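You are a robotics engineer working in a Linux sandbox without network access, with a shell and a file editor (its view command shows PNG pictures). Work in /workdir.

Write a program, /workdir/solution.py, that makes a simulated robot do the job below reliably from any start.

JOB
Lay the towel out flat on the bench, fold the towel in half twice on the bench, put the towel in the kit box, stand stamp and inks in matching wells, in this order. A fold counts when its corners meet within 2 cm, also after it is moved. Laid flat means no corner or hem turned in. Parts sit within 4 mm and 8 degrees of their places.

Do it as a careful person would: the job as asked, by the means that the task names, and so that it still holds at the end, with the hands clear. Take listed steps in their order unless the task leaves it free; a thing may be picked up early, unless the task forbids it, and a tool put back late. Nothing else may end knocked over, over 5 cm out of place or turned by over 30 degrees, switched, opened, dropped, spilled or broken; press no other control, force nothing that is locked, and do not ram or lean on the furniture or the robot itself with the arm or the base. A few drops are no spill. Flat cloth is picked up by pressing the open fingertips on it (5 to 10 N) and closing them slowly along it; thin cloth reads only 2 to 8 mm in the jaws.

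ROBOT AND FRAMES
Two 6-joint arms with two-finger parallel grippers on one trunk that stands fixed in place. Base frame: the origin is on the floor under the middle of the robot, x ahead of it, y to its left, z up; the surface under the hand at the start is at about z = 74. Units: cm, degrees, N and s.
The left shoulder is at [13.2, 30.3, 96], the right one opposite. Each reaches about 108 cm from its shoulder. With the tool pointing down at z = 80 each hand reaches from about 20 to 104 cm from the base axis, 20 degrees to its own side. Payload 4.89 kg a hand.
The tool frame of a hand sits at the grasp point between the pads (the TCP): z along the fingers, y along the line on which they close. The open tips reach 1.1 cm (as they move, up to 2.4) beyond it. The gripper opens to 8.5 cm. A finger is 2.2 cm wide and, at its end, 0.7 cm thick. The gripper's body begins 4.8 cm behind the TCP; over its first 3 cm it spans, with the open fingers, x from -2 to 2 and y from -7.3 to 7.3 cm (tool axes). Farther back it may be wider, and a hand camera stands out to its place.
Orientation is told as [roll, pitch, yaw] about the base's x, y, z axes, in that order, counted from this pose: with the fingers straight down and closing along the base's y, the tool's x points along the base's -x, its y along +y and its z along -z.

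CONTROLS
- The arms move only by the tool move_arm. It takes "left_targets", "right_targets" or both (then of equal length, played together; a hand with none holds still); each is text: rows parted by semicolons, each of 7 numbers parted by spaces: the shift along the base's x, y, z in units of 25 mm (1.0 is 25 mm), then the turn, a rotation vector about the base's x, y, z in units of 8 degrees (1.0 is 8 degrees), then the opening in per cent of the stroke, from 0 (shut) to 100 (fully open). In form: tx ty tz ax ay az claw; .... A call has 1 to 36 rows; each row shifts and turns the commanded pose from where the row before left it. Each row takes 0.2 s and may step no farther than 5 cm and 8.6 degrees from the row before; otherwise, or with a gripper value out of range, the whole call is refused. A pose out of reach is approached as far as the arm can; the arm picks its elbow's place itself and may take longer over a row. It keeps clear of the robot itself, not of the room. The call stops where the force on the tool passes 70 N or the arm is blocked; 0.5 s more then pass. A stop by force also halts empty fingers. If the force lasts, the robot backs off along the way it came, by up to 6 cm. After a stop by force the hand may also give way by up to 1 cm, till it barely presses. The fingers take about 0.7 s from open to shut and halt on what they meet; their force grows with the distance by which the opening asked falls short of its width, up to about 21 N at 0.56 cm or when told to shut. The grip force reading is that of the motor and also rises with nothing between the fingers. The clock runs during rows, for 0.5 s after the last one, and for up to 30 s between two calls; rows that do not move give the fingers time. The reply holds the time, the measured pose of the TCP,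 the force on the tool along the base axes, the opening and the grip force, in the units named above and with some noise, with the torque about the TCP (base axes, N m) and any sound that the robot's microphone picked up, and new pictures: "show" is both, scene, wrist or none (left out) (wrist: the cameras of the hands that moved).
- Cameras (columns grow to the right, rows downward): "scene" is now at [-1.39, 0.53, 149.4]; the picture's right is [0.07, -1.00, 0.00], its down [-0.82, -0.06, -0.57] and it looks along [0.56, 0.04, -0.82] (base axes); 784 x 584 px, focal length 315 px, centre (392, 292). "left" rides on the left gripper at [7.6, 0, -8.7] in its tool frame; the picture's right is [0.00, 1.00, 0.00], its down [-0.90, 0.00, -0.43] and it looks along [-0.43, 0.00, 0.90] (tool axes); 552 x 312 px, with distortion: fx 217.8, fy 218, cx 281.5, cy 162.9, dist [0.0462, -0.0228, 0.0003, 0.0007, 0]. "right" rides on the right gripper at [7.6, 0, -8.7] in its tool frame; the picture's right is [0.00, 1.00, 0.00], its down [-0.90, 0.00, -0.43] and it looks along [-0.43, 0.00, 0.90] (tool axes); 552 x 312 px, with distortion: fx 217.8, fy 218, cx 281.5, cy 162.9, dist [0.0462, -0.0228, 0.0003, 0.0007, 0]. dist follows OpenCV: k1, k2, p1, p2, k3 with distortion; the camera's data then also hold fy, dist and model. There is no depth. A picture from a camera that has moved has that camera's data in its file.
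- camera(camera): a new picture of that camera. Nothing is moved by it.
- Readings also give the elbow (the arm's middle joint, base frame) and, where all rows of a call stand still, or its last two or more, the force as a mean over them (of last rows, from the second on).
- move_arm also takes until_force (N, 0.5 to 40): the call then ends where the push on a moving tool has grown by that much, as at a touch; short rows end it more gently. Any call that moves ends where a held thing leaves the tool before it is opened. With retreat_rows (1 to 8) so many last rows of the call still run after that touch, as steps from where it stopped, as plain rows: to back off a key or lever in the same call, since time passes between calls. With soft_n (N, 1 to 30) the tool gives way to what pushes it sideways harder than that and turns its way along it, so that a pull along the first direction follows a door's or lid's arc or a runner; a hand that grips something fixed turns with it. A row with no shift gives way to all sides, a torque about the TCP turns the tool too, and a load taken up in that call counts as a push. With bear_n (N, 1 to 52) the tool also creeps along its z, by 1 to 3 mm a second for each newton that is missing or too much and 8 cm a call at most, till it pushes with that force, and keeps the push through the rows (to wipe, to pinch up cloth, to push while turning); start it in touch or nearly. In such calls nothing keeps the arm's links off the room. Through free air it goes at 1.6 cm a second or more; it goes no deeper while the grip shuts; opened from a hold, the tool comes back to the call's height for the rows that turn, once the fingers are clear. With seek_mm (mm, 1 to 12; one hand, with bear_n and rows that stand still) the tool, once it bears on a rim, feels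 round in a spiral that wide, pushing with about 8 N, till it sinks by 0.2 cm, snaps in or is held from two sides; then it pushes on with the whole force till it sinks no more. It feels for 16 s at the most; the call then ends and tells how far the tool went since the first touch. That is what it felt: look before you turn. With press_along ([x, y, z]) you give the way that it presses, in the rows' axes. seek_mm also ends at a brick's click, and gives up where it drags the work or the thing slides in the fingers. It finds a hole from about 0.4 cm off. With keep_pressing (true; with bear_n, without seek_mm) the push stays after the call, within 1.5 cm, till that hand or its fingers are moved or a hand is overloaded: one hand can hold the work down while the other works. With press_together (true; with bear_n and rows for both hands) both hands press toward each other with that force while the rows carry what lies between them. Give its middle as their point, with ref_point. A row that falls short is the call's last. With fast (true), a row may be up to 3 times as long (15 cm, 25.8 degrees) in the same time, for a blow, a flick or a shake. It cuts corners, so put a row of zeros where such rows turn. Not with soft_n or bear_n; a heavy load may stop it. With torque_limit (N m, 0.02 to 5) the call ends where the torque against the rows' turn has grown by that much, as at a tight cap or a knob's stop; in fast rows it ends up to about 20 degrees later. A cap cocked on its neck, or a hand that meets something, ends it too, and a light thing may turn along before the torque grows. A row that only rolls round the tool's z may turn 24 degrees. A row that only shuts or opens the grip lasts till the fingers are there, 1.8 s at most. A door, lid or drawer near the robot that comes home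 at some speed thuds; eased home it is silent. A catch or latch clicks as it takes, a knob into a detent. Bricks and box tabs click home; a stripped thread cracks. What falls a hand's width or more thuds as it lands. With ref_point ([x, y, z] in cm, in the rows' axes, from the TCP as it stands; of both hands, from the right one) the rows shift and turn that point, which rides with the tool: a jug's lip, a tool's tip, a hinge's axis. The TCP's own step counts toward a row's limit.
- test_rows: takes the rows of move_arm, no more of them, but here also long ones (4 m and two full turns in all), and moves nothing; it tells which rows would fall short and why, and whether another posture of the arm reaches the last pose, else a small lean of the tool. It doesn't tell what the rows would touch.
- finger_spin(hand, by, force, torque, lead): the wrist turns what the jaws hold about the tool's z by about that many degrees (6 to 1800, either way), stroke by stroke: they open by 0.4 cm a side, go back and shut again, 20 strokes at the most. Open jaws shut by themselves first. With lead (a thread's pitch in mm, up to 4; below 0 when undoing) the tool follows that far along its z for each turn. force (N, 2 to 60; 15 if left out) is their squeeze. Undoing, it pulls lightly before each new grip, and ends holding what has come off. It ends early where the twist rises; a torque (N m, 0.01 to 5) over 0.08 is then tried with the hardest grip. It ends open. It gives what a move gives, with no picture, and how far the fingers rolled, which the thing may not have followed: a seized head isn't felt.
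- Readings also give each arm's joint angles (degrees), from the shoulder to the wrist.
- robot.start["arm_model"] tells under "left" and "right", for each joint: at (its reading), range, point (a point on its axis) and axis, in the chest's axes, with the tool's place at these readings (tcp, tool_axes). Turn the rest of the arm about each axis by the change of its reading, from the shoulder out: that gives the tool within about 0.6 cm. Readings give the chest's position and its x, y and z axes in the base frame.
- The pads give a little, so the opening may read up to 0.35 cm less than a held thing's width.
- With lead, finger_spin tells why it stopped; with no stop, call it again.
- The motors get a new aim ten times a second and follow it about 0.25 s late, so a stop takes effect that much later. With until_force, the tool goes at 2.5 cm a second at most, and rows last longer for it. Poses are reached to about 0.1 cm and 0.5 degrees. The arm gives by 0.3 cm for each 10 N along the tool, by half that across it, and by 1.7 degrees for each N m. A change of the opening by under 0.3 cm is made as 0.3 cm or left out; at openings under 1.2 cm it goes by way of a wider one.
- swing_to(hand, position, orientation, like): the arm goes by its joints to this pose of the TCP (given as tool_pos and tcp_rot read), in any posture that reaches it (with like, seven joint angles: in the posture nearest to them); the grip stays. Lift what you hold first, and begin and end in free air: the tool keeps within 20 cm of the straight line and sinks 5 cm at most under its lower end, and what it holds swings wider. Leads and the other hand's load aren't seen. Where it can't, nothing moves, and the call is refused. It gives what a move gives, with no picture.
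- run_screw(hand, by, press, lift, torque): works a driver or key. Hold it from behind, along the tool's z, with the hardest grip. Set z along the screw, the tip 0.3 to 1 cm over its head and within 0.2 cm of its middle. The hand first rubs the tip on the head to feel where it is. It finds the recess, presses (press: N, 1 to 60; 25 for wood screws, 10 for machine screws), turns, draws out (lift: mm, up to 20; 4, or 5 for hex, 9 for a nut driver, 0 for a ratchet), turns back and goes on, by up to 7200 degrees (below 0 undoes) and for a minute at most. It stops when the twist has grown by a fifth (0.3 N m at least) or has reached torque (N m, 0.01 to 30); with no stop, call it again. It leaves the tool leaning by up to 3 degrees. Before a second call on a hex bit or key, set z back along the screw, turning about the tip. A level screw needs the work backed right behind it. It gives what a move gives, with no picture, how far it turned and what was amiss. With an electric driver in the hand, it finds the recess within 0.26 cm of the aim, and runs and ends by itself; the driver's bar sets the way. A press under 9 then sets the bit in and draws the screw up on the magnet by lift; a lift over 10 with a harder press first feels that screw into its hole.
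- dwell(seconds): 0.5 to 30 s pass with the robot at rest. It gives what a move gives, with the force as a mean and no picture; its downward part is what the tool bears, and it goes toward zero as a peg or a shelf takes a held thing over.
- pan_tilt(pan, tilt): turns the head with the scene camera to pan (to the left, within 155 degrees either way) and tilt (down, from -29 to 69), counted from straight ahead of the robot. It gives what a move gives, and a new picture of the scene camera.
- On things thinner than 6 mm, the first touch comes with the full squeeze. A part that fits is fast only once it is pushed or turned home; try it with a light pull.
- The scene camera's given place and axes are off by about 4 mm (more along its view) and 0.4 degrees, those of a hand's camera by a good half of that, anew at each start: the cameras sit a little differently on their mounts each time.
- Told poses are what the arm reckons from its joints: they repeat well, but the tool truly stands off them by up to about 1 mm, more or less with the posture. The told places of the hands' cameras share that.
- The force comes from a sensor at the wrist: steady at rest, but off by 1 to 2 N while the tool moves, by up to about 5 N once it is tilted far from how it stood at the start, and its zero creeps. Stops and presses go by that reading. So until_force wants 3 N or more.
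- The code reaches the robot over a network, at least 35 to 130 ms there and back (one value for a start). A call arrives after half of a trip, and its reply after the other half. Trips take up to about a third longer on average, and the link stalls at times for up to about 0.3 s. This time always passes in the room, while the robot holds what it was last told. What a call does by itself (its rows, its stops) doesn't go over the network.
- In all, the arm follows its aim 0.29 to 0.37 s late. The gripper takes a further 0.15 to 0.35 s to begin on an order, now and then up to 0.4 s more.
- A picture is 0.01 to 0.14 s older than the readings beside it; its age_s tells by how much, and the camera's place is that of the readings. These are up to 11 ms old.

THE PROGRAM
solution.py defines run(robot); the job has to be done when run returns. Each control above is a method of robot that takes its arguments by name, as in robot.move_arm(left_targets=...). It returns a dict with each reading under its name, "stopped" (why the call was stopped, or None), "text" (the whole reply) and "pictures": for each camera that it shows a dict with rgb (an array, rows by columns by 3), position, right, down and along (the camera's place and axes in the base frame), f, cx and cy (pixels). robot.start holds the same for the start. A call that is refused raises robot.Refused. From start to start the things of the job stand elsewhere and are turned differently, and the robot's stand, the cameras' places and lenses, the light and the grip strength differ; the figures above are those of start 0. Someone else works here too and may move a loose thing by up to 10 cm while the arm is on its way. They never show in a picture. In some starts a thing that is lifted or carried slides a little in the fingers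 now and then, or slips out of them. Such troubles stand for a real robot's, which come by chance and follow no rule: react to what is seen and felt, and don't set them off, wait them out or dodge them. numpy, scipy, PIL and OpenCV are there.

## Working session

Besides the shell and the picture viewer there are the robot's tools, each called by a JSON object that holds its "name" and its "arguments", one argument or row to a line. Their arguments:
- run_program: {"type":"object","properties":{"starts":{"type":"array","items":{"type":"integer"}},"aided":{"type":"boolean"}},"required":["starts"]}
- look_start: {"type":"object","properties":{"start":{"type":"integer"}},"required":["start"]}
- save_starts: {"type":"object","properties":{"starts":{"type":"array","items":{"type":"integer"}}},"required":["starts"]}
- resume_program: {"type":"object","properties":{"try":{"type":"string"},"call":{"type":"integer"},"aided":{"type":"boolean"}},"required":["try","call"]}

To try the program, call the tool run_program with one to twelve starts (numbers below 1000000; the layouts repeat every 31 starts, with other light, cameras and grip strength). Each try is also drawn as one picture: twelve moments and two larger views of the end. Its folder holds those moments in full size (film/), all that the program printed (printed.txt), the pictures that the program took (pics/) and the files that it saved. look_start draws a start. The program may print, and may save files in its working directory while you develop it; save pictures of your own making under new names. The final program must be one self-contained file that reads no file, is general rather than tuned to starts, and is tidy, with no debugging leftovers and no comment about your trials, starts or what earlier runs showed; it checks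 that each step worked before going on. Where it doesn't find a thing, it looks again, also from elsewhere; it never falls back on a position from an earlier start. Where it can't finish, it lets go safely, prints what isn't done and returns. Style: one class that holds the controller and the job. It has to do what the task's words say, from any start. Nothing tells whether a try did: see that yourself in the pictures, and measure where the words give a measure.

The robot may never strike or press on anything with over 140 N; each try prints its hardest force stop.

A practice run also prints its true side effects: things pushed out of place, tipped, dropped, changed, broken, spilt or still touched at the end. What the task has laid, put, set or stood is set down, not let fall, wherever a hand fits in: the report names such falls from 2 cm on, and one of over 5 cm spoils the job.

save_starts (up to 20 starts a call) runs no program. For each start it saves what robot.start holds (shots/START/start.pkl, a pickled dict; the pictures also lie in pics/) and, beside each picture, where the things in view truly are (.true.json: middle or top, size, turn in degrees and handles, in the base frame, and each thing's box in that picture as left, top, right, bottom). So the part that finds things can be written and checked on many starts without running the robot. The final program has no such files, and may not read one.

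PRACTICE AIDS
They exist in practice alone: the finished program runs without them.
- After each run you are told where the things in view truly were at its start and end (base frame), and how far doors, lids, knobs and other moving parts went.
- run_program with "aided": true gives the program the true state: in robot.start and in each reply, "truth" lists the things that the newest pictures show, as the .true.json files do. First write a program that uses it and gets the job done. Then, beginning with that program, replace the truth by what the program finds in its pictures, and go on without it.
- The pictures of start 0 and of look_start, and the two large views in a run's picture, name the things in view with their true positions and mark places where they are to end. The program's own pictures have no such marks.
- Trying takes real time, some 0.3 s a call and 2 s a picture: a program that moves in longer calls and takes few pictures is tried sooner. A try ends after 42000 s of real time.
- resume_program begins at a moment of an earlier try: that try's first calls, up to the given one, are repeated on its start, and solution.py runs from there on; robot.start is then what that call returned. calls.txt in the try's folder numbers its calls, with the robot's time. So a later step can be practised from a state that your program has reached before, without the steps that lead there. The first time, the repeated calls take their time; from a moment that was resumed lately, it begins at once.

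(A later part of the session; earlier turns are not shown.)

```bash
cd /workdir; for d in runs/133_*; do echo "== $d"; grep -h ">> K\|>> V f[12]" $d/log.txt | cut -c1-170 | sed 's/.*>> //' ; done; cat tmp/r_pat.py | head -60
```

```text
== runs/133_start100
K f1.see 118 [[-0.0,-0.9,0.2],[-0.2,-0.5,0.1]] | 0.9/0.9 | top 1.3 w 8.5 1.75
V f1 118 sides 17.5 47.7 16.9 48.2 miss  0.8  0.1  0.0  0.5 stray 0.5 area 835 cut 0
K f1.see 130 [[-0.0,-1.0,0.2],[-0.1,-0.5,0.1]] | 1.0/1.0 | top 0.6 w 8.5 8.5
V f1 130 sides 17.5 47.5 16.8 48.1 miss  0.7  0.0  0.1  0.3 stray 0.5 area 829 cut 0
K f2.start 131 len -0.8  0.2 -0.2  0.3 out  0.2  0.1 -0.1 -0.0 at 23.8 16.7 z  0.2  0.0  0.0  0.1 | 48.1/48.1 | top 0.6 w 8.5 8.5
K f2.pin 153 len -1.1 -0.2  0.2  0.3 out  0.7  0.8 -0.8 -0.5 at 18.0 17.9 z  0.2  0.0  0.0  0.1 | 36.1/36.1 | top 4.5 w 1.12 0.53
K f2.hang 155 len -2.5 -0.5  0.5  0.7 out  1.8  1.3 -1.3 -1.8 at 20.1 15.8 | 4.4/5.4 | top 24.3 w 0.38 0.53
K f2.see 160 len -2.5 -0.8  0.8  1.0 out  1.8  1.4 -1.4 -1.8 at 19.0 16.8 z  0.0  0.1  0.3  0.3 | 5.0/5.0 | top 2.1 w 8.5 5.0
V f2 160 sides 24.9 20.8 24.2 16.7 miss  0.2  2.2  0.7  0.2 stray 1.8 area 457 cut 0
== runs/133_start104
K f1.see 212 [[-0.4,-1.5,1.7],[-0.2,-1.0,-0.4]] | 1.6/2.3 | top 1.8 w 8.49 1.84
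V f1 212 sides 17.4 47.3 17.1 48.3 miss  0.6  0.1  0.4  0.9 stray 0.6 area 836 cut 0
K f1.see 224 [[-0.3,-1.5,1.7],[-0.2,-1.0,-0.4]] | 1.5/2.3 | top 1.8 w 8.49 8.51
V f1 224 sides 17.5 47.3 17.3 48.2 miss  0.3  0.2  0.1  1.2 stray 0.9 area 836 cut 0
K f2.start 225 len  0.6 -0.4  0.4 -1.1 out  0.4  0.2 -0.2  0.1 at 23.4 16.4 z  0.5  0.9  0.0  1.7 | 47.8/47.8 | top 1.8 w 8.49 8.51
K f2.pin 247 len  0.4 -0.1  0.1 -1.5 out -0.0 -0.3  0.3  0.2 at 17.6 17.9 z  0.8  0.8  0.0  1.7 | 35.7/35.7 | top 4.9 w 0.39 1.2
K f2.hang 249 len -0.4 -0.1  0.1 -2.1 out  0.1 -0.3  0.3  0.7 at 18.0 17.8 | 2.1/2.9 | top 28.4 w 0.39 0.53
K f2.see 254 len -0.5 -0.2  0.2 -1.6 out  0.5 -0.3  0.3  0.1 at 16.8 18.4 z  0.4  0.2  0.2  2.1 | 1.8/2.6 | top 2.5 w 8.49 4.99
V f2 254 sides 24.4 17.7 24.0 17.1 miss  0.3  0.4  0.7  0.3 stray 1.0 area 427 cut 0
K bx.pin 266 len -0.4 -0.2  0.2 -1.6 out  0.5 -0.3  0.3  0.3 at 17.8 16.4 z  0.4  0.2  0.2  2.1 | 1.8/2.6 | top 3.5 w 1.45 1.15
K bx.hang 269 len  0.7  0.0  0.0 -2.0 out -0.4 -0.3  0.3  1.2 at 18.9 14.4 | 2.6/3.7 | top 26.4 w 1.45 1.13
K bx.see 277 len  0.4 -0.1  0.1 -1.8 out -0.1 -0.2  0.2  0.3 at 18.2 14.8 z  0.9  1.0  1.1  2.7 | 2.2/2.9 | top 3.1 w 8.51 4.99
== runs/133_start106
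K f1.see 119 [[-0.3,-0.6,0.3],[-0.3,-0.7,1.1]] | 0.8/1.3 | top 1.4 w 8.53 1.83
V f1 119 sides 17.3 47.9 17.0 47.9 miss  0.3  0.0  0.1  0.5 stray 0.5 area 832 cut 0
K f1.see 131 [[-0.4,-0.6,0.3],[-0.2,-0.5,1.1]] | 0.7/1.2 | top 1.2 w 8.53 8.49
V f1 131 sides 17.3 47.4 17.0 48.0 miss  0.3  0.0  0.1  0.6 stray 0.4 area 827 cut 0
K f2.start 132 len -0.4  0.2 -0.2  0.3 out  0.4 -0.0  0.0  0.2 at 23.6 16.6 z  0.3  0.0  0.0  1.1 | 47.7/47.7 | top 1.2 w 8.53 8.49
K f2.pin 154 len -0.5  0.4 -0.4 -0.1 out -0.1 -0.5  0.5  0.6 at 17.9 17.4 z  0.4  0.0  0.0  1.1 | 36.1/36.1 | top 5.2 w 0.78 0.53
K f2.hang 156 len -1.3  0.9 -0.9 -0.9 out  0.6 -0.6  0.6  0.7 at 18.5 17.1 | 4.5/4.5 | top 28.8 w 0.4 0.47
K f2.see 161 len -1.6  0.6 -0.6 -0.4 out  0.6 -0.5  0.5  0.8 at 16.8 18.0 z  0.2  0.5  0.0  1.2 | 2.4/2.4 | top 2.2 w 8.53 4.99
V f2 161 sides 24.3 17.6 24.0 17.0 miss  0.2  0.4  0.0  0.0 stray 0.5 area 427 cut 0
K bx.pin 173 len -1.5  0.4 -0.4 -0.2 out  0.8 -0.6  0.6  0.8 at 17.5 16.8 z  0.2  0.6  0.0  1.2 | 2.4/2.5 | top 3.4 w 1.08 1.15
K bx.hang 176 len -0.4  0.5 -0.5 -1.4 out  0.7  0.3 -0.3  1.2 at 18.8 15.7 | 3.0/3.2 | top 26.3 w 1.08 0.56
K bx.see 184 len -0.8  0.3 -0.4 -1.1 out  0.6  0.1 -0.1  1.3 at 18.5 14.4 z  0.5  0.9  1.0  1.7 | 1.9/2.1 | top 3.2 w 8.53 5.05
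== runs/133_start108
K f1.see 154 [[0.3,0.0,0.8],[0.3,0.0,0.2]] | 0.3/0.9 | top 1.3 w 8.53 1.77
V f1 154 sides 17.0 47.5 17.3 47.9 miss  0.1  0.5  0.5  0.4 stray 0.4 area 831 cut 0
K f1.see 166 [[0.3,0.0,0.8],[0.2,0.0,0.2]] | 0.3/0.9 | top 1.3 w 8.53 8.53
V f1 166 sides 17.1 47.5 17.3 47.7 miss  0.1  0.5  0.5  0.1 stray 0.4 area 825 cut 0
K f2.start 167 len -0.2 -0.2  0.2  0.2 out -0.4 -0.1  0.1 -0.1 at 23.4 16.7 z  1.2  0.4  0.0  0.2 | 46.9/46.9 | top 1.3 w 8.53 8.53
K f2.pin 189 len -1.1  0.8 -0.8 -0.9 out  0.0 -1.4  1.4  1.1 at 17.9 17.5 z  0.8  0.7  0.0  0.2 | 36.0/36.0 | top 5.7 w 0.43 0.64
K f2.hang 191 len -1.5  0.2 -0.2 -1.5 out  0.1 -1.6  1.6  2.7 at 19.2 15.7 | 4.6/4.9 | top 25.3 w 0.41 0.35
K f2.see 196 len -1.5  0.1 -0.1 -1.2 out  0.2 -1.5  1.5  2.3 at 18.5 16.0 z  0.0  0.0  0.5  0.0 | 4.0/4.0 | top 3.0 w 8.53 4.96
V f2 196 sides 25.2 20.3 24.0 17.4 miss  0.5  1.2  1.6  0.4 stray 1.6 area 462 cut 0
== runs/133_start109
K f1.see 111 [[-0.4,0.5,0.0],[-2.1,1.7,0.0]] | 2.7/2.7 | top 1.8 w 8.5 8.5
V f1 111 sides 17.9 47.9 16.9 47.4 miss  0.1  1.0  0.6  0.1 stray 0.9 area 836 cut 0
K f1.see 123 [[-0.5,0.4,0.0],[-1.9,1.7,0.0]] | 2.5/2.5 | top 1.2 w 8.5 8.5
V f1 123 sides 17.4 48.0 17.1 47.3 miss  0.1  0.9  0.7  0.1 stray 0.6 area 828 cut 0
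K f2.start 124 len  0.5  0.9 -0.9  0.7 out  1.2  0.7 -0.7  1.2 at 22.9 15.6 z  0.4  0.4  0.0  0.0 | 47.5/47.5 | top 1.2 w 8.5 8.5
K f2.pin 146 len  0.0  0.6 -0.6  0.1 out  1.8  1.4 -1.4  1.1 at 17.2 16.4 z  0.4  0.4  0.0  0.1 | 35.1/35.1 | top 4.7 w 1.25 0.35
K f2.hang 148 len -0.8  0.6 -0.6 -0.3 out  1.8  1.0 -1.0  1.1 at 18.6 15.9 | 3.1/3.1 | top 24.4 w 1.29 0.35
K f2.see 155 len -1.7  0.8 -0.8  0.3 out  2.4  0.9 -0.9  1.1 at 18.2 15.4 z  0.1  0.0  0.2  0.5 | 3.4/3.4 | top 3.9 w 8.5 4.95
V f2 155 sides 24.1 17.0 24.6 19.4 miss  1.4  0.1  0.3  0.4 stray 1.2 area 446 cut 0
== runs/133_start111
== runs/133_start115
== runs/133_start120
K f1.see 77 [[0.1,-0.8,0.2],[0.1,-0.4,0.0]] | 0.8/0.8 | top 0.9 w 8.53 1.84
V f1 77 sides 17.2 47.6 17.1 47.9 miss  0.1  0.3  0.4  0.5 stray 0.5 area 829 cut 0
K f1.see 89 [[0.1,-0.8,0.2],[0.1,-0.5,0.1]] | 0.8/0.8 | top 0.9 w 8.53 8.53
V f1 89 sides 17.1 47.9 17.4 47.6 miss  0.1  0.3  0.7  0.1 stray 0.4 area 829 cut 0
K f2.start 90 len -0.2  0.6 -0.6 -0.1 out -0.1 -0.0  0.0 -0.1 at 23.7 16.9 z  0.2  0.0  0.0  0.1 | 47.9/47.9 | top 0.9 w 8.53 8.53
K f2.pin 112 len -1.0  0.4 -0.4 -0.8 out -0.1 -0.2  0.2  0.8 at 18.3 17.2 z  0.1  0.0  0.0  0.0 | 36.6/36.6 | top 5.2 w 0.52 0.4
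K f2.hang 114 len -2.4  0.1 -0.1 -1.7 out  1.2  0.3 -0.3  1.4 at 19.6 16.6 | 2.3/3.2 | top 28.7 w 0.52 0.4
K f2.see 122 len -2.5 -0.1  0.1 -1.3 out  1.1  0.3 -0.3  0.9 at 18.1 17.3 z  0.4  0.0  0.1  0.4 | 2.9/2.9 | top 3.7 w 8.48 5.0
V f2 122 sides 17.2 24.7 17.9 24.3 miss  0.3  0.3  1.2  0.1 stray 1.0 area 435 cut 0
K bx.pin 133 len -2.4 -0.1  0.1 -1.2 out  1.4  0.4 -0.4  0.9 at 18.2 16.2 z  0.4  0.0  0.1  0.4 | 3.0/3.0 | top 3.9 w 1.08 1.12
K bx.hang 136 len -1.7  0.1 -0.1 -2.2 out  1.8  0.6 -0.6  1.6 at 19.5 15.7 | 2.5/3.2 | top 26.8 w 0.72 1.16
K bx.see 144 len -1.8 -0.1  0.1 -1.9 out  1.7  0.7 -0.7  1.5 at 18.6 15.6 z  0.8  0.7  0.8  0.9 | 3.0/3.0 | top 3.2 w 8.48 5.04
== runs/133_start122
K f1.see 224 [[0.2,-0.7,0.5],[0.1,-0.7,0.2]] | 0.7/0.9 | top 1.0 w 8.53 1.75
V f1 224 sides 15.6 47.8 15.6 47.8 miss  0.1  0.2  0.1  0.3 stray 0.3 area 754 cut 0
K f1.see 236 [[0.2,-0.7,0.5],[0.1,-0.8,0.2]] | 0.8/0.9 | top 1.0 w 8.53 8.53
V f1 236 sides 15.5 47.6 15.7 47.6 miss  0.1  0.2  0.0  0.1 stray 0.4 area 750 cut 0
K f2.start 237 len  0.4 -0.4  0.4 -0.3 out -0.1 -0.0  0.0 -0.2 at 23.5 17.8 z  0.2  0.0  0.0  0.5 | 47.8/47.8 | top 1.0 w 8.53 8.53
K f2.pin 259 len  0.2 -0.4  0.4 -0.6 out  0.4  0.0 -0.0  0.5 at 17.1 18.8 z -1.0 -1.7 -1.6 -0.6 | 34.8/34.8 | top 5.6 w 0.35 0.55
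K f2.hang 261 len -2.2 -0.5  0.5 -1.5 out  2.6 -0.2  0.2  1.1 at 18.5 17.8 | 2.8/3.6 | top 25.3 w 0.35 0.45
K f2.see 266 len -1.8 -0.3  0.3 -1.4 out  2.0 -0.2  0.1  0.8 at 18.0 18.0 z  0.0  0.1  0.5  0.7 | 2.8/2.9 | top 3.7 w 8.53 5.05
V f2 266 sides 22.5 18.1 24.7 17.3 miss  0.5  0.3  1.7  0.2 stray 1.1 area 419 cut 0
K bx.pin 277 len -1.5 -0.3  0.3 -1.3 out  2.4 -0.1  0.1  1.0 at 18.3 14.9 z  0.0  0.1  0.5  0.7 | 2.9/2.9 | top 3.7 w 0.65 0.95
K bx.hang 279 len -1.1  0.0  0.0 -2.1 out  2.8 -0.0  0.0  1.5 at 19.6 14.5 | 3.0/3.2 | top 25.7 w 0.6 0.95
K bx.see 286 len -0.4  0.0 -0.0 -2.2 out  2.5  0.2 -0.2  1.3 at 17.9 14.1 z  0.9  0.6  0.5  0.7 | 2.7/2.7 | top 3.3 w 5.05 8.53
== runs/133_start94
K f1.see 69 [[0.5,-1.5,0.2],[0.1,-0.7,0.0]] | 1.6/1.6 | top 1.3 w 8.53 1.85
V f1 69 sides 17.4 47.8 16.9 48.0 miss  0.0  0.6  0.4  0.6 stray 0.6 area 831 cut 0
K f1.see 81 [[0.5,-1.5,0.2],[0.1,-0.7,0.0]] | 1.6/1.6 | top 1.3 w 8.53 8.53
V f1 81 sides 17.3 48.6 17.2 47.5 miss  0.1  0.6  0.6  0.1 stray 0.6 area 832 cut 0
K f2.start 82 len  0.2 -0.5  0.5 -1.0 out -0.0  0.1 -0.1 -0.6 at 23.7 16.8 z  0.1  0.1  0.0  0.2 | 48.1/48.1 | top 1.3 w 8.53 8.53
K f2.pin 104 len -0.5 -0.7  0.7 -1.0 out  0.8  0.4 -0.4 -0.7 at 17.8 17.7 z  0.2  0.0  0.0  0.2 | 35.9/35.9 | top 5.2 w 0.47 0.4
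K f2.hang 106 len -1.1 -0.8  0.8 -2.0 out  1.1  0.1 -0.1  0.3 at 18.8 17.0 | 2.0/2.9 | top 25.2 w 0.47 0.4
K f2.see 111 len -1.0 -0.9  0.9 -1.4 out  0.8  0.3 -0.4 -0.1 at 18.3 17.4 z  0.0  0.2  0.0  0.3 | 2.3/2.3 | top 2.0 w 8.53 5.0
V f2 111 sides 24.0 17.9 25.3 17.2 miss  0.3  0.2  1.4  0.2 stray 1.1 area 437 cut 0
K bx.pin 122 len -1.0 -0.9  0.9 -1.4 out  0.9  0.4 -0.4  0.1 at 17.9 16.8 z  0.0  0.2  0.0  0.3 | 2.3/2.3 | top 3.4 w 0.6 1.4
K bx.hang 124 len  0.5  0.0 -0.0 -2.6 out  0.4  0.1 -0.1  0.5 at 19.5 16.0 | 1.1/3.3 | top 27.1 w 0.6 1.35
K bx.see 132 len  0.0 -0.1  0.1 -2.2 out  0.4  0.2 -0.2  0.6 at 18.7 14.6 z  0.5  0.7  0.8  0.7 | 2.4/2.4 | top 2.6 w 8.47 5.05
== runs/133_start95
K f1.see 124 [[0.2,1.1,0.6],[0.1,0.6,0.2]] | 1.1/1.3 | top 0.9 w 8.51 1.84
V f1 124 sides 16.9 47.4 17.3 47.6 miss  0.3  0.2  0.3  0.3 stray 0.6 area 824 cut 0
K f1.see 136 [[0.2,1.1,0.6],[0.1,0.6,0.2]] | 1.1/1.3 | top 0.9 w 8.51 8.49
V f1 136 sides 16.8 47.3 17.4 47.7 miss  0.3  0.0  0.1  0.3 stray 0.4 area 819 cut 0
K f2.start 137 len  0.3 -0.3  0.3 -0.8 out  0.1  0.2 -0.2 -0.4 at 23.7 16.9 z  0.2  0.0  0.0  0.6 | 48.1/48.1 | top 0.9 w 8.51 8.49
K f2.pin 159 len  0.4 -0.2  0.2 -0.9 out -0.2 -0.0  0.0 -0.1 at 17.8 18.0 z  0.2  0.0  0.0  0.6 | 36.2/36.2 | top 4.5 w 1.36 0.55
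K f2.hang 161 len -1.3 -1.1  1.1  0.1 out  1.1  1.0 -1.0 -1.1 at 18.7 18.2 | 3.1/3.4 | top 28.6 w 0.6 0.48
K f2.see 166 len -1.6 -1.3  1.3  0.7 out  1.3  0.9 -0.9 -1.2 at 17.4 18.5 z  0.2  0.2  0.0  0.7 | 3.6/3.6 | top 1.6 w 8.51 4.99
V f2 166 sides 24.5 19.6 24.2 16.7 miss  0.1  2.5  0.4  0.1 stray 1.9 area 444 cut 0
== runs/133_start97
K f1.see 230 [[0.4,0.2,1.2],[0.2,-0.1,0.1]] | 0.4/1.3 | top 1.3 w 8.52 1.85
V f1 230 sides 17.2 48.2 17.3 47.5 miss  0.0  0.8  0.7  0.0 stray 0.6 area 833 cut 0
K f1.see 242 [[0.4,0.3,1.2],[0.2,-0.1,0.1]] | 0.5/1.3 | top 1.3 w 8.52 8.52
V f1 242 sides 17.3 47.7 17.2 47.8 miss  0.1  0.5  0.5  0.1 stray 0.5 area 829 cut 0
K f2.start 243 len -0.3 -0.2  0.2 -0.1 out -0.1  0.1 -0.1 -0.5 at 23.4 16.9 z  0.6  0.5  0.0  1.2 | 46.9/46.9 | top 1.3 w 8.52 8.52
K f2.pin 265 len -0.1  0.0 -0.0 -0.3 out -0.2  0.0 -0.0 -0.4 at 17.6 17.9 z  0.7  0.5  0.0  1.3 | 35.1/35.1 | top 5.0 w 0.53 0.43
K f2.hang 267 len -0.8  0.1 -0.1 -1.3 out  0.4 -0.6  0.6  0.8 at 18.5 17.5 | 2.8/3.1 | top 28.5 w 0.48 0.43
K f2.see 275 len -1.0  0.3 -0.3 -0.9 out  0.3 -0.6  0.6  0.4 at 16.9 18.1 z  0.0  0.0  0.5  2.0 | 1.6/2.5 | top 2.1 w 8.47 5.04
V f2 275 sides 17.1 23.7 18.0 24.2 miss  0.1  0.3  0.5  0.2 stray 0.7 area 429 cut 0
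K bx.pin 286 len -0.9  0.1 -0.1 -0.8 out  0.4 -0.7  0.7  0.5 at 17.5 16.5 z  0.0  0.0  0.5  2.0 | 1.6/2.5 | top 3.7 w 0.6 1.08
K bx.hang 289 len  0.6  0.4 -0.4 -2.8 out -1.3 -1.2  1.2  3.1 at 20.1 13.5 | 7.2/8.0 | top 26.4 w 0.48 1.03
K bx.see 299 len -4.8  0.2 -0.2 -2.2 out -0.5 -1.2  1.2  3.0 at 19.4 12.4 z  0.9  0.6  0.6  1.6 | 5.0/5.1 | top 3.7 w 8.47 5.04
OPS=''
@resumed
def run(j):
    j.limit=5000; T0=time.time()
    way=j.toward(90.6); hem=np.array([way[1],-way[0]]); A=np.array([[*way,0],[*hem,0],[0,0,1]]); O=np.array([*j.pose('left')[:2]+way-2.2*hem,74.1]); order=[2,1,0,3]; H='right'
    W=lambda x,y:O[:2]+x*way+y*hem
    def C(): return ((np.array(j.truth['towel']['own_corners'])-O)@A.T)[order]
    def K(tag):
        k=C(); F=lambda v:' '.join('%.1f'%x for x in v); D=k[:,None]-k[None]
        print(tag,j.n,'x',F(k[:,0]),'y',F(k[:,1]),'z',F(k[:,2]),'gap %.1f/%.1f'%(np.linalg.norm(D[...,:2],axis=2).max(),np.linalg.norm(D,axis=2).max()),'top %.1f'%(j.truth['towel']['top_z']-74),j.width(H))
    def free():
        j.move({H:[j.raised(j.pose(H),7)]},step=2.5); K('free')
    def look():
        k=C().mean(0); j.travel({H:j.at(W(k[0]+3,k[1]-3),74+12,180)},over=80,opening=8.5); j.picture(H)
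    def down(p,yaw,op):
        yaw=90+j.wrap(yaw-90,180); P=j.at(p,74,yaw); j.opening[H]=op; j.move({H:[j.shifted(j.pose(H),z=80),j.shifted(P,z=80),j.shifted(P,z=76-(op>3))]}); j.move({H:[j.shifted(P,z=72)]},step=.4,ease=1,until_force=3.5); return j.pose(H)
    def up(): j.move({H:[j.raised(j.pose(H),5)]})
    def slide(by,f=3): j.play({H:[j.shifted(j.pose(H),by)]},[max(3,int(np.linalg.norm(by)/.5))],bear_n=f)
    def pat_long(over=0.):
        k=C(); y0=k[:,1].max()+1.5; down(W(k[:,0].max()+1.2,y0),j.heading(hem)+90,0); slide((k[:,1].min()+.7-over-y0)*hem); K(' long'); slide(2*hem); up(); K('long')
    def pat_short(over=0.):
        k=C(); x0=k[:,0].min()-1.5; down(W(x0,k[:,1].min()-1.2),j.heading(way)+90,0); slide((k[:,0].max()-.7+over-x0)*way); K(' short'); slide(-2*way); up(); K('short')
    def squeeze(h,to,lift=0):
        k=C(); m=(k[:,:2].max(0)+k[:,:2].min(0))/2; u=j.unit(m); p=m-(h-1.1)*u; out=u[0]*way+u[1]*hem
        down(W(*p),j.heading(out),8.0); j.stroke({H:0*way},to,4,(2,9,3)); K(' squeezed'); j.picture(H)
        if lift:
            P=j.pose(H); j.move({H:[j.shifted(j.raised(P,lift),-.15*lift*out)]},step=2); K(' lifted'); j.picture('scene'); j.move({H:[j.raised(P,.3)]},step=1.5); K(' lowered')
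        j.stroke({H:0*way},7.5,2,(1,5,2)); up(); K('opened')
    def press(x,y,by=(0,0),f=10):
        down(W(x,y),90,0); slide(by[0]*way+by[1]*hem+1e-3,f); K(' pressed'); up(); K('press %s'%((x,y,by),))
    j.picture('scene'); K('start')
    exec(OPS,dict(globals(),**locals()))
    print(time.strftime('%T',time.gmtime(T0)),time.strftime('%T',time.gmtime()))
```

```bash
cd /workdir; cat dev/st.py; sed -n 1,200p dev/harness.py | cut -c1-220; ls runs/133_start94 | head -20
```

```text
import pickle,numpy as np,glob,re
np.set_printoptions(precision=1,suppress=True,linewidth=200)
def states(d):
    f=open(d+'/states.pkl','rb'); S={}
    try:
        while 1: n,c,s,t,m=pickle.load(f); S[n]=(s,t)
    except EOFError: return S
def C(S,n): return np.array(S[n][1]['towel']['own_corners'])
def unit(v): return v/np.linalg.norm(v)
def calls(d): return [(int(l.split()[0]),l.split()[3],l) for l in open(d+'/log.txt') if re.match(r'\d+ t\d+ r\d+ \S',l)]

import builtins, pickle, time, sys, traceback
np.set_printoptions(precision=1, suppress=True, linewidth=200)
def log(*a):
    with open('log.txt','a') as f: builtins.print(*a,file=f)
def r1(v): return np.round(np.asarray(v,float),1).tolist()
class Dev(KitJob):
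    def __init__(self, robot):
        super().__init__(robot); self.n=0; self.truth={}; self.t0=time.time(); self.note(robot.start,'start')
    def note(self,r,control):
        for t in r.get('truth') or []: self.truth[t['name']+('_top' if 'top' in t else '')]=t
        with open('states.pkl','ab') as f: pickle.dump((self.n,control,{k:v for k,v in self.state.items() if k not in('pictures','truth')},dict(self.truth),dict(self.mount_error)),f)
    limit=1000
    def call(self, control, **kw):
        if self.state['time']-self.robot.start['time']>self.limit: raise TimeoutError('late')
        names=[f.name for f in traceback.extract_stack()[:-1] if f.name not in('call','send','move','go','run','<module>','<dictcomp>','<listcomp>','picture','wrapper') and hasattr(self,f.name)]
        try: r=super().call(control,**kw)
        except self.robot.Refused as e:
            log('REFUSED',control,'/'.join(names),str(e)[:200]); raise
        self.n+=1; self.note(r,control); s=self.state
        hands=[h for h in HANDS if h+'_targets' in kw]
        log(f"{self.n} t{s['time']:.0f} r{time.time()-self.t0:.0f}",'/'.join(names[-3:]),kw.get('camera',''),*[f"{h[0]}{r1(self.pose(h))} F{r1(s[h+'_force'])} w{s[h+'_grip_width']}".replace(', ',',') for h in hands],(r.g
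        if 'seek_mm' in kw: log('   ',[l for l in r['text'].split('\n') if 'touch' in l or 'felt' in l or 'drag' in l])
        if getattr(self,'watch',None) and hands: t=self.truth[self.watch]; log('      ',t['centre'],t['yaw'],t['tilt'],self.truth['kit box']['centre'],self.truth['kit box']['yaw'],np.round(self.pose('right'),2).tolist(),
        return r
    def tw(self,tag=''):
        t=self.truth.get('towel')
        if t: log('   TOWEL',tag,str(t['own_corners']).replace(', ',','),t['lies_open'],t['top_z'])
    def keep(self,name,obj):
        pickle.dump(obj,open(name+'.pkl','wb'))
def guarded(f):
    def run(robot):
        j=Dev(robot)
        try: f(j)
        except Exception: log(traceback.format_exc()); print('EXC',traceback.format_exc().split(chr(10))[-2][-90:])
    return run
def traced(name):
    f=getattr(KitJob,name)
    def wrapper(self,*a,**k):
        self.keep('ctx%03d'%self.n,{x:v for x,v in vars(self).items() if x in('bench','box','box_home','parts','site','towel_near','mount_error','done','laid','wood_seen')}) if name in('find_towel',) else None
        n0=self.n
        try: r=f(self,*a,**k)
        except RuntimeError as e: log('>>',name,'FAILED at',self.n,str(e)[:90]); raise
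        if name in('find_towel','scan'):
            b=self.box_round(r); t=self.truth.get('towel',{})
            if b and t and r.area>1400:
                K=np.array(t['own_corners']); W=self.unit(np.roll(b.corners,-1,0)-b.corners); o=[]
                for i,c in enumerate(b.corners):
                    k=K[np.linalg.norm(K[:,:2]-c,axis=1).argmin()]; o.append(r1([(k[:2]-c)@W[i],-(k[:2]-c)@W[i-1],k[2]-74.1,b.missing[i]]))
                log('>> CORN',name,self.n,str(o).replace(' ',''))
            log('>> SEEN',self.n,'area',round(r.area/16.27),'true',t.get('lies_open'),*([b.sides,b.missing,round(b.stray,1)] if b else []),'Z',*([np.array(t['own_corners'])[:,2]-74.1,np.linalg.norm(np.diff(np.array(t['ow
            self.draw(r,f'v{self.n:03d}')
        elif name=='pinch':
            K=np.array(self.truth['towel']['own_corners']) if 'towel' in self.truth else np.zeros((1,3)); out=[]
            for h,g in a[0].items():
                d=K-self.pose(h)[:3]; i=np.linalg.norm(d,axis=1).argmin()
                out+=[h[0],'w',self.width(h),'c%d'%i,np.array([d[i,:2]@g.out,d[i,:2]@self.leftward(g.out),d[i,2]]),'lean',round(np.hypot(*g.pose[4:6])),'sl',round(getattr(g,'slant',0)),'sw',round(self.wrap(self.heading(g
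            log('>> pinch',self.n,*out)
        elif name in('release','put_down'): self.tw()
        if name=='iron_at': log('>> SCOOP',n0,self.n,*[f"{h[0]} {r1(f.flaw.point)} {round(self.heading(f.out))} {f.flaw.size:.1f}".replace(', ',',') for h,f in a[0].items()],'passes',None)
        if name=='spread': log('>> spread',self.n,'side',a[0]['left'].tip.hem.side,'way',a[0]['left'].tip.hem.way)
        if name=='tauten': log('>> span',round(r,1))
        if name in('trail','put_down','slide'): log('>>',name,'done',self.n)
        return r
    setattr(Dev,name,wrapper)
for name in('find_towel','pinch','release','spread','draw_out','trail','put_down','slide','iron_at','scan','tauten'): traced(name)
def _sil(self,pictures,*a):
    self.last=pictures; return KitJob.silhouette(self,pictures,*a)
def _draw(self,shape,name):
    g=self.grid_around(shape.centre,36,0.2,74.25); W=0; I=0
    for p in self.last:
        rgb,v=self.sample(p,g.points); ray=g.points-p.position; w=(v*(ray[...,2]**2/(ray**2).sum(2))**16)[...,None]; W=W+w; I=I+w*rgb
    im=np.clip(I/(W+1e-30),0,255).astype(np.uint8)[::-1,::-1,::-1].copy()
    px=lambda p:tuple(int(round(v)) for v in (len(im)-1-(np.asarray(p)[:2]-g.origin)/g.cell)[::-1])
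    for p,c in zip(shape.outline[::4],shape.cut[::4]): cv2.circle(im,px(p),0,(0,0,255) if c else (0,255,0))
    for t in self.tips_of(shape):
        if t.angle<140: cv2.putText(im,str(round(t.angle)),px(t.point+3*t.out+[-1,2]),0,.35,(0,0,160))
    for i,c in enumerate(self.truth.get('towel',{}).get('own_corners',[])): cv2.circle(im,px(c),3,(255,0,255))
    cv2.putText(im,name,(3,12),0,.45,(0,0,0)); cv2.imwrite(name+'.png',im)
Dev.silhouette=_sil; Dev.draw=_draw
def resumed(f):
    """for resume_program: finds the earlier try by its start state and restores the job's memory"""
    def run(robot):
        import zlib,base64
        saved=pickle.loads(zlib.decompress(base64.b64decode(SAVED)))
        key=min(saved,key=lambda k:abs(saved[k][0]['time']-robot.start['time'])*0.05+np.linalg.norm(np.subtract(saved[k][0]['left_tool_pos'],robot.start['left_tool_pos']))+np.linalg.norm(np.subtract(saved[k][0]['right_to
        st,ctx=saved[key]
        robot.start.setdefault('arm_model',st['arm_model'])
        for k,v in st.items(): robot.start.setdefault(k,v)
        j=Dev(robot); vars(j).update(ctx); j.key=key; j.box_home=ctx.get('box_home',j.box.centre); log('>> resumed',key)
        j.bench.grid=j.grid(ROOM,0.5,BENCH_Z); j.bench.inside=np.minimum(np.float32(j.bench.inside),j.bench.grid.points[...,0]-20); j.bench.clear=np.float32(j.bench.clear)
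        for h in HANDS:
            if j.width(h)<1: j.opening[h]=0.0
        try: f(j)
        except Exception: log(traceback.format_exc()); print('EXC',traceback.format_exc().split(chr(10))[-2][-90:])
    return run
def gaps(j,tag):
    if 'towel' not in j.truth: return
    K=np.array(j.truth['towel']['own_corners']); d=lambda a,b:round(float(np.linalg.norm(K[a]-K[b])),1)
    A=np.array([[*j.site.ahead,0],[*j.site.left,0],[0,0,1]]); low=K[:,2].argmin()
    log('>> GAP',tag,j.n,'03/12',d(0,3),d(1,2),*(['01/23',d(0,1),d(2,3),'02/13',d(0,2),d(1,3),str(r1((K-[*K[low,:2],74.1])@A.T)).replace(' ','')] if d(0,1)<25 else [r1(A@(K[0]-K[3])),r1(A@(K[1]-K[2]))]),'top',round(j.tru
calls.txt
ctx009.pkl
ctx023.pkl
ctx042.pkl
ctx067.pkl
ctx109.pkl
ctx129.pkl
ctx132.pkl
ctx145.pkl
ctx159.pkl
ctx173.pkl
ctx192.pkl
film
film.png
log.txt
pics
printed.txt
shape069.pkl
shape081.pkl
shape111.pkl
```

```bash
cd /workdir; cat > tmp/skew.py <<'E'
import sys; sys.path.insert(0,'dev')
from st import *
for d in sorted(glob.glob('runs/133_*')+glob.glob('runs/104_*')):
    try: S=states(d)
    except Exception as e: continue
    L=open(d+'/log.txt').read()
    spans=re.findall(r'>> span ([\d.]+)',L.split('>> FLAT')[0])
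    for m in re.findall(r'>> FLAT (\d+)',L)[:1]:
        k=C(S,int(m)); D=lambda a,b:np.linalg.norm(k[a,:2]-k[b,:2])
        print(d[5:],'sides %.1f %.1f %.1f %.1f'%(D(0,1),D(2,3),D(1,2),D(3,0)),'diag %+.1f %+.1f'%(D(0,2)-58.49,D(1,3)-58.49),'z',k[:,2]-74.1,'spans',*spans)
E
python3 tmp/skew.py; python3 -c "
import json,glob
t=json.load(open(glob.glob('shots/0/pics/*scene.true.json')[0]))
t=t if isinstance(t,list) else t.get('things',t)
print([x for x in t if x['name']=='towel'])"
```

```text
104_start62 sides 46.6 46.5 34.0 34.3 diag -0.2 -1.3 z [0.  0.7 0.9 1. ] spans 49.2 38.6
104_start67 sides 46.5 46.5 33.9 34.3 diag +0.2 -1.8 z [0.8 0.  0.  1.2] spans 52.8 43.1
104_start70 sides 47.3 44.0 34.4 33.6 diag -0.1 -3.2 z [0.  0.  0.  0.8] spans 52.4 46.8
104_start71 sides 47.1 47.3 33.8 34.3 diag +0.4 -0.9 z [0.  0.1 0.  0. ] spans 44.2
104_start73 sides 46.7 47.6 34.3 33.5 diag +0.4 -1.2 z [0.  0.9 0.  0. ] spans 42.2
104_start78 sides 45.2 47.0 33.5 34.1 diag +0.1 -2.8 z [0.  1.8 0.3 0.3] spans 49.3 41.3
104_start79 sides 46.3 47.2 33.9 33.9 diag -1.2 -0.3 z [1.2 1.1 0.9 0.2] spans 54.7 36.6 38.6 42.6 42.4
104_start84 sides 47.2 46.7 33.9 34.2 diag -0.0 -0.9 z [0.  1.  1.4 0.4] spans 55.1 39.1
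104_start87 sides 47.2 46.2 34.3 34.0 diag -0.9 -0.3 z [0.  0.  0.4 0.7] spans 52.4 40.8
104_start88 sides 47.3 46.7 34.0 34.2 diag -0.4 -0.4 z [0.  0.  0.1 0.8] spans 48.0 40.1 43.2 41.9
104_start91 sides 47.4 46.4 34.1 33.8 diag -0.3 -0.8 z [0.6 0.2 0.  0.6] spans 57.2 40.7 41.9
133_start100 sides 46.6 47.0 34.0 34.2 diag +0.3 -1.5 z [0.2 0.  0.  0. ] spans 57.2 41.2
133_start104 sides 47.1 46.2 33.4 34.2 diag +0.1 -1.8 z [0.  1.  0.8 0. ] spans 39.2 46.4 57.3 42.1
133_start106 sides 45.9 46.8 34.1 33.9 diag -0.1 -1.9 z [0.6 0.8 0.9 0. ] spans 51.4 42.9
133_start108 sides 46.6 46.6 34.2 34.4 diag -0.6 -0.6 z [0.  0.8 0.  0. ] spans 51.7 38.2 37.5 43.4
133_start109 sides 46.1 47.0 34.3 33.9 diag -0.3 -1.3 z [0.  0.  0.4 0.4] spans 56.5 41.5
133_start111 sides 46.5 46.5 33.7 33.9 diag -0.5 -1.5 z [0.  1.2 0.7 0.5] spans 55.2 37.9 40.1
133_start115 sides 47.2 46.6 32.9 34.4 diag +0.2 -1.7 z [0.6 0.7 0.6 0.4] spans 57.2 41.8
133_start120 sides 47.2 46.5 34.1 34.4 diag +0.0 -0.9 z [0.  0.  0.5 0. ] spans 42.3
133_start122 sides 47.2 46.6 34.4 34.5 diag +0.6 -1.1 z [0.  0.  0.1 0.4] spans 43.0 57.2 41.7 44.9
133_start94 sides 47.6 44.9 34.0 33.6 diag +0.1 -2.6 z [0.1 0.  0.7 0. ] spans 42.4
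133_start95 sides 46.8 47.0 34.4 33.3 diag +0.5 -1.8 z [1.2 0.  0.  0.3] spans 52.7 44.0
133_start97 sides 46.2 47.2 34.3 34.2 diag -0.5 -0.6 z [0.  0.9 0.3 0.5] spans 51.4 53.0 40.8 41.3
[{'name': 'towel', 'centre': [58.6, 82.1, 76.2], 'corners': [[49.2, 72.6, 74.6], [54.8, 68.0, 75.3], [67.0, 88.4, 74.3], [53.9, 94.4, 74.1]], 'top_z': 80.3, 'own_corners': [[53.9, 94.4, 74.1], [63.9, 83.2, 74.1], [48.6, 74.0, 74.4], [61.6, 92.4, 74.1]], 'lies_open': 0.18, 'box': [118, 233, 187, 286]}]
```

```bash
cd /workdir; cat > tmp/skew.py <<'E'
import sys; sys.path.insert(0,'dev')
from st import *
for d in sorted(glob.glob('runs/133_*')+glob.glob('runs/104_*')):
    try: S=states(d)
    except Exception as e: continue
    L=open(d+'/log.txt').read()
    for m in re.findall(r'>> FLAT (\d+)',L)[:1]:
        o=np.array(eval(re.findall(r'>> CORN \w+ \d+ (\S+)',L.split('>> FLAT')[0])[-1]))
        k=C(S,int(m)); D=lambda a,b:np.linalg.norm(k[a,:2]-k[b,:2])
        c=k.mean(0); ang=(np.degrees(np.arctan2(k[:,1]-c[1],k[:,0]-c[0])))%360; idx=np.argsort(ang)  # box order: ccw from far-left
        O=np.zeros((4,4)); O[idx]=o
        ok=np.allclose(O[:,2],k[:,2]-74.1,atol=.11)
        ins=(O[:,0]+O[:,1])*.7
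        print(d[5:],ok,'diag %+.1f %+.1f'%(D(0,2)-58.49,D(1,3)-58.49),'box diag %+.1f %+.1f'%(D(0,2)-58.49+ins[0]+ins[2],D(1,3)-58.49+ins[1]+ins[3]),'tip in',ins,'z',O[:,2],'miss',O[:,3])
E
python3 tmp/skew.py; cat src/40_towel_see.py
```

```text
104_start62 True diag -0.2 -1.3 box diag +0.4 -1.3 tip in [ 0.  -0.   0.6  0. ] z [0.  0.7 0.9 1. ] miss [0.3 0.1 0.5 0.3]
104_start67 True diag +0.2 -1.8 box diag +0.5 -1.4 tip in [ 0.2 -0.1  0.1  0.5] z [0.8 0.  0.  1.2] miss [0.5 0.3 0.2 0.6]
104_start70 True diag -0.1 -3.2 box diag +0.2 -2.1 tip in [ 0.5  0.2 -0.3  0.9] z [0.  0.  0.  0.8] miss [0.7 0.7 0.2 0.4]
104_start71 True diag +0.4 -0.9 box diag +0.2 -0.7 tip in [-0.1  0.3 -0.1 -0.1] z [0.  0.1 0.  0. ] miss [0.3 0.2 0.1 0.2]
104_start73 True diag +0.4 -1.2 box diag +0.2 -0.2 tip in [-0.1  0.7 -0.1  0.3] z [0.  0.9 0.  0. ] miss [0.1 0.9 0.1 0.4]
104_start78 True diag +0.1 -2.8 box diag -0.3 -1.7 tip in [-0.4  1.   0.1  0.1] z [0.  1.8 0.3 0.3] miss [0.3 0.7 0.1 0.3]
104_start79 True diag -1.2 -0.3 box diag -0.4 +0.4 tip in [0.6 0.2 0.2 0.5] z [1.2 1.1 0.9 0.2] miss [0.6 0.5 0.5 0.6]
104_start84 True diag -0.0 -0.9 box diag +0.0 +0.5 tip in [-0.1  0.5  0.1  0.9] z [0.  1.  1.4 0.4] miss [0.2 0.5 0.1 0.7]
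104_start87 True diag -0.9 -0.3 box diag -1.3 +0.6 tip in [-0.2  0.5 -0.1  0.4] z [0.  0.  0.4 0.7] miss [0.1 0.7 0.3 0.5]
104_start88 True diag -0.4 -0.4 box diag -0.1 +0.1 tip in [0.2 0.2 0.1 0.3] z [0.  0.  0.1 0.8] miss [0.4 0.4 0.4 0.4]
104_start91 True diag -0.3 -0.8 box diag -0.3 -0.6 tip in [0.1 0.2 0.  0. ] z [0.6 0.2 0.  0.6] miss [0.6 0.4 0.2 0.4]
133_start100 True diag +0.3 -1.5 box diag +0.5 -1.2 tip in [-0.2  0.1  0.4  0.2] z [0.2 0.  0.  0. ] miss [0.1 0.4 0.7 0.4]
133_start104 True diag +0.1 -1.8 box diag +0.5 -1.4 tip in [ 0.4  0.5  0.  -0.1] z [0.  1.  0.8 0. ] miss [0.6 0.7 0.1 0.2]
133_start106 True diag -0.1 -1.9 box diag +0.9 -1.9 tip in [ 0.5 -0.1  0.5  0.1] z [0.6 0.8 0.9 0. ] miss [0.6 0.2 0.7 0.1]
133_start108 True diag -0.6 -0.6 box diag -0.6 +0.2 tip in [-0.3  0.3  0.3  0.5] z [0.  0.8 0.  0. ] miss [0.2 0.3 0.7 0.7]
133_start109 True diag -0.3 -1.3 box diag +0.2 -1.4 tip in [-0.1 -0.3  0.6  0.2] z [0.  0.  0.4 0.4] miss [0.3 0.2 0.7 0.5]
133_start111 True diag -0.5 -1.5 box diag +0.0 -0.3 tip in [0.1 0.6 0.5 0.5] z [0.  1.2 0.7 0.5] miss [0.4 0.8 0.6 0.6]
133_start115 True diag +0.2 -1.7 box diag +0.2 -1.4 tip in [ 0.1  0.4 -0.1 -0.1] z [0.6 0.7 0.6 0.4] miss [0.4 0.5 0.1 0.1]
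133_start120 True diag +0.0 -0.9 box diag +0.2 -0.8 tip in [-0.1  0.1  0.2  0. ] z [0.  0.  0.5 0. ] miss [0.4 0.4 0.4 0.2]
133_start122 True diag +0.6 -1.1 box diag +0.4 -1.1 tip in [ 0.   0.1 -0.2 -0.1] z [0.  0.  0.1 0.4] miss [0.4 0.2 0.  0.5]
133_start94 True diag +0.1 -2.6 box diag +0.0 -1.4 tip in [ 0.3  0.3 -0.3  0.8] z [0.1 0.  0.7 0. ] miss [0.4 0.6 0.  0.7]
133_start95 True diag +0.5 -1.8 box diag +0.5 -1.5 tip in [-0.2 -0.1  0.3  0.3] z [1.2 0.  0.  0.3] miss [0.1 0.2 0.6 0.6]
133_start97 True diag -0.5 -0.6 box diag -0.4 +0.7 tip in [0.  0.4 0.1 0.9] z [0.  0.9 0.3 0.5] miss [0.3 0.4 0.2 0.9]
    # ------------------------------------------------------------------ seeing the towel

    def cloth_layers(self, picture):
        """The picture repainted in three layers: what is not wood, what surely is, and the stripes."""
        rgb = cv2.GaussianBlur(picture.rgb, (0, 0), 0.9)
        warmth = self.warmth(rgb)
        calm = cv2.GaussianBlur(warmth, (0, 0), 1.0)
        wood = ndimage.binary_erosion(calm > WOOD_WARMTH - 0.11)
        seeds = np.int32(wood + 2 * ndimage.binary_erosion(calm < WOOD_WARMTH - 0.28))
        relief = np.dstack([100 + 350 * warmth, 120 * np.log(rgb[..., 2] + 30) - 430, 0 * warmth])
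        labels = cv2.watershed(np.uint8(np.clip(relief, 0, 255)), seeds)[1:-1, 1:-1]
        cloth = np.pad((labels == 2) + 0.5 * (labels < 0), 1, mode="edge")
        layers = np.float32(np.dstack([cloth, wood, np.log(picture.rgb[..., 0] + 10)]))
        return self.changed(picture, rgb=layers)

    def silhouette(self, pictures, near, half, cell):
        """The towel's outline from above, and where it runs out of sight; None if it isn't seen."""
        grid = self.grid_around(near, half, cell, BENCH_Z + 0.25)
        inside = self.on_bench(grid.points)
        cloth, weights, weave = 0.0, 0.0, 0.0
        for picture in pictures:
            layers, valid = self.sample(self.cloth_layers(picture), grid.points)
            top = np.uint8(inside > 3.5)
            wood = cv2.findNonZero(np.uint8(valid & (layers[..., 1] > 0.5) & (inside > -4)))
            if wood is not None:
                cv2.fillConvexPoly(top, cv2.convexHull(wood), 1)
            ray = grid.points - picture.position
            weight = valid * ray[..., 2] ** 4 / (ray ** 2).sum(axis=2) ** 4
            cloth += weight * layers[..., 0] * top
            weights += weight
            weave += weight * self.weave_of(layers, cell)
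        mask = ndimage.binary_fill_holes(self.largest(self.tidied(cloth > 0.5 * weights, 1, 1)))
        area = mask.sum() * cell ** 2
        if area < 0.7 * half:
            return None
        contour = max(cv2.findContours(np.uint8(mask), cv2.RETR_EXTERNAL, cv2.CHAIN_APPROX_NONE)[0],
                      key=len)[:, 0, ::-1]
        outline = self.evened(grid.origin + cell * contour)
        unseen = np.pad(weights[1:-1, 1:-1] == 0, 1, constant_values=True)
        unseen = np.float32(ndimage.binary_dilation(unseen, iterations=4))
        return SimpleNamespace(outline=outline, cut=self.read(grid, unseen, outline) > 0, area=area,
                               centre=grid.points[mask][:, :2].mean(axis=0), grid=grid,
                               pictures=pictures,
                               weave=ndimage.gaussian_filter(weave, 1.5 / cell))

    def weave_of(self, layers, cell):
        """Which way the stripes run, as complex numbers whose phase is four times their angle."""
        slope = np.dstack(np.gradient(cv2.GaussianBlur(layers[..., 2], (0, 0), 0.2 / cell))) @ [1, 1j]
        within = cv2.erode(np.uint8(layers[..., 0] > 0.5), self.disc(round(0.9 / cell)))
        return within * abs(slope) * np.exp(4j * np.angle(slope))

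    def runs_with_weave(self, shape, start, end):
        """Near 1 if the stripes beside a line follow it all the way, as by an uncovered hem."""
        line, aside = np.linspace(start, end, 24)[3:-3], self.leftward(self.unit(end - start))
        weave = self.read(shape.grid, shape.weave, [line + 2.5 * aside, line - 2.5 * aside])
        agreement = weave * np.exp(-4j * np.radians(self.heading(end - start)))
        return float((agreement.real / (abs(weave) + 0.03 * abs(weave).max() + 1e-30)).mean(axis=1).max())

    @staticmethod
    def evened(contour):
        """A closed contour, smoothed, running anticlockwise in even steps."""
        if cv2.contourArea(np.float32(contour), oriented=True) < 0:
            contour = contour[::-1]
        contour = ndimage.gaussian_filter1d(contour, 1.0, axis=0, mode="wrap")
        contour = np.vstack([contour, contour[0]])
        way = np.concatenate([[0], np.cumsum(np.linalg.norm(np.diff(contour, axis=0), axis=1))])
        steps = np.arange(0, way[-1], OUTLINE_STEP)
        return np.column_stack([np.interp(steps, way, column) for column in contour.T])

    def tips_of(self, shape):
        """The points of an outline, each with its outward way and how like a corner it is."""
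        def arms(length):
            count = round(length / OUTLINE_STEP)
            return (self.unit(np.roll(shape.outline, sign * count, axis=0) - shape.outline)
                    for sign in (1, -1))

        def angles(length):
            back, on = arms(length)
            return np.degrees(np.arctan2(*back.T[::-1]) - np.arctan2(*on.T[::-1])) % 360

        angle = (angles(1.4) + angles(3.0)) / 2
        out = self.unit(np.subtract(*arms(3.0)) @ [[0, 1], [-1, 0]])
        span = round(5 / OUTLINE_STEP)
        peaks = ((angle == ndimage.minimum_filter1d(angle, span, mode="wrap")) & (angle < 160)
                 & ~ndimage.maximum_filter1d(shape.cut, span, mode="wrap"))
        return [SimpleNamespace(point=shape.outline[i], out=out[i], angle=angle[i], hem=None,
                                blunt=np.clip((0.6 * angle[i] + 0.4 * wide - 100) / 25, 0, 3))
                for i, wide in zip(np.flatnonzero(peaks), angles(8.0)[peaks])]

    def look_at(self, target, distance, yaws=(-90, 0, 90)):
        """A picture of a place on the bench, by the left hand unless that is far from it."""
        spans = {hand: self.gap(target, self.arms[hand].base) for hand in HANDS}
        hand = "left" if 30 < spans["left"] < max(85, spans["right"] + 8) else "right"
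        self.travel({hand: self.viewpoint(hand, target, distance, yaws)}, opening=STROKE)
        return self.picture(hand)

    def find_towel(self, distance=52):
        """The whole outline of the towel, from as many pictures as that takes."""
        near = self.towel_near
        for _ in range(2):
            pictures, target = [], near + [0.0, (distance - 36) / 2]
            for _ in range(4):
                pictures.append(self.look_at(target, distance))
                shape = self.silhouette(pictures, near, 55, 0.15)
                if shape is None or shape.cut.sum() < 4:
                    break
                hidden = shape.outline[shape.cut]
                worst = max(hidden, key=lambda p: min(self.gap(p, one.position) for one in pictures))
                target = 0.7 * worst + 0.3 * shape.centre
            if shape is not None:
                self.towel_near = shape.centre
                return shape
            near = self.map_room().towel
        raise RuntimeError("the towel was not found")

    def overhead(self, hand, point, yaw):
        """The pose whose camera stands straight above a point, or as nearly as the arm allows."""
        outward = self.unit(point - self.arms[hand].base[:2])
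        for strain in range(50):
            pose = self.at(point, 0.0, yaw, 3 * min(strain, 12) * outward)
            pose[:3] = np.append(point - max(strain - 12, 0) * outward, BENCH_Z + 25)
            pose[:3] -= self.turn_of(pose).apply(CAMERA_MOUNT)
            if self.posture(hand, pose).spare > 1.2:
                break
        return pose

    def scan(self, shape):
        """An outline seen anew from above its corners, where raised cloth can't hide a gap."""
        pictures, hands_at = [], self.pose("left")[:2] + self.pose("right")[:2]
        for pair in sorted(self.corners_of(shape).values(),
                           key=lambda pair: self.gap(pair["left"].point + pair["right"].point, hands_at)):
            self.travel({hand: self.overhead(hand, corner.point + corner.aside, self.site.angle - 90 * SIDE[hand])
                         for hand, corner in pair.items()}, opening=STROKE)
            pictures += map(self.picture, HANDS)
        seen = self.silhouette(pictures, shape.centre, 40, 0.1)
        if seen and not seen.cut.any():
            return seen
        shape = self.find_towel()
        return self.silhouette(pictures + shape.pictures, shape.centre, 40, 0.1) or shape

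    def box_round(self, shape):
        """The rectangle along an outline's sides, anticlockwise from far left, and its flaws."""
        outline = shape.outline
        rough = self.evened_corners(cv2.boxPoints(cv2.minAreaRect(np.float32(outline))))
        sides = []
        for start, end in zip(rough, np.roll(rough, -1, axis=0)):
            along = self.unit(end - start)
            way, depth = ((outline - start) @ np.column_stack([along, self.leftward(along)])).T
            own = outline[(way > 3) & (way < self.gap(start, end) - 3) & (depth < depth.max() / 2)]
            if len(own) < 10:
                return None
            sides.append(cv2.fitLine(np.float32(own), cv2.DIST_HUBER, 0.2, 0.01, 0.01).reshape(2, 2))
        corners = np.array([self.crossing(sides[i - 1], sides[i]) for i in range(4)])
        far_left = (corners - shape.centre) @ (self.site.ahead + self.site.left)
        corners = np.roll(corners, -far_left.argmax(), axis=0)
        strays = [cv2.pointPolygonTest(np.float32(corners), tuple(point), True) for point in outline]
        return SimpleNamespace(
            corners=corners, sides=np.linalg.norm(np.roll(corners, -1, axis=0) - corners, axis=1),
            missing=np.array([np.linalg.norm(outline - corner, axis=1).min() for corner in corners]),
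            stray=np.abs(strays).max())

    @staticmethod
    def evened_corners(corners):
        return corners if cv2.contourArea(corners, oriented=True) > 0 else corners[::-1]

    @staticmethod
    def crossing(first, second):
        """Where two lines, each a direction and a point, meet."""
        way = np.linalg.lstsq(np.column_stack([first[0], -second[0]]), second[1] - first[1],
                              rcond=None)[0]
        return np.array(first[1] + way[0] * first[0], float)

    def corners_of(self, shape):
        """The corners of the rectangle round an outline, as tips by side and by hand."""
        box, corners = self.box_round(shape), {NEAR: {}, FAR: {}}
        if box is None:
            raise RuntimeError("the towel has lost its shape")
        for rank, (side, hand) in enumerate(((FAR, "left"), (NEAR, "left"),
                                             (NEAR, "right"), (FAR, "right"))):
            before, point, after = box.corners[(rank + np.arange(-1, 2)) % 4]
            aside, ahead = self.unit(point - np.roll([before, after], rank, axis=0))
            corners[side][hand] = SimpleNamespace(point=point, aside=aside, ahead=ahead,
                                                  out=self.unit(aside + ahead), hem=None,
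                                                  size=box.missing[rank])
        return corners

    def misfit(self, shape, deep, wide):
        """How far an outline is from a rectangle of this size on the site: in sides, in corners."""
        box = self.box_round(shape)
        if box is None:
            return np.inf, np.inf
        return abs(box.sides - [deep, wide, deep, wide]).max(), max(box.stray, box.missing.max())
```

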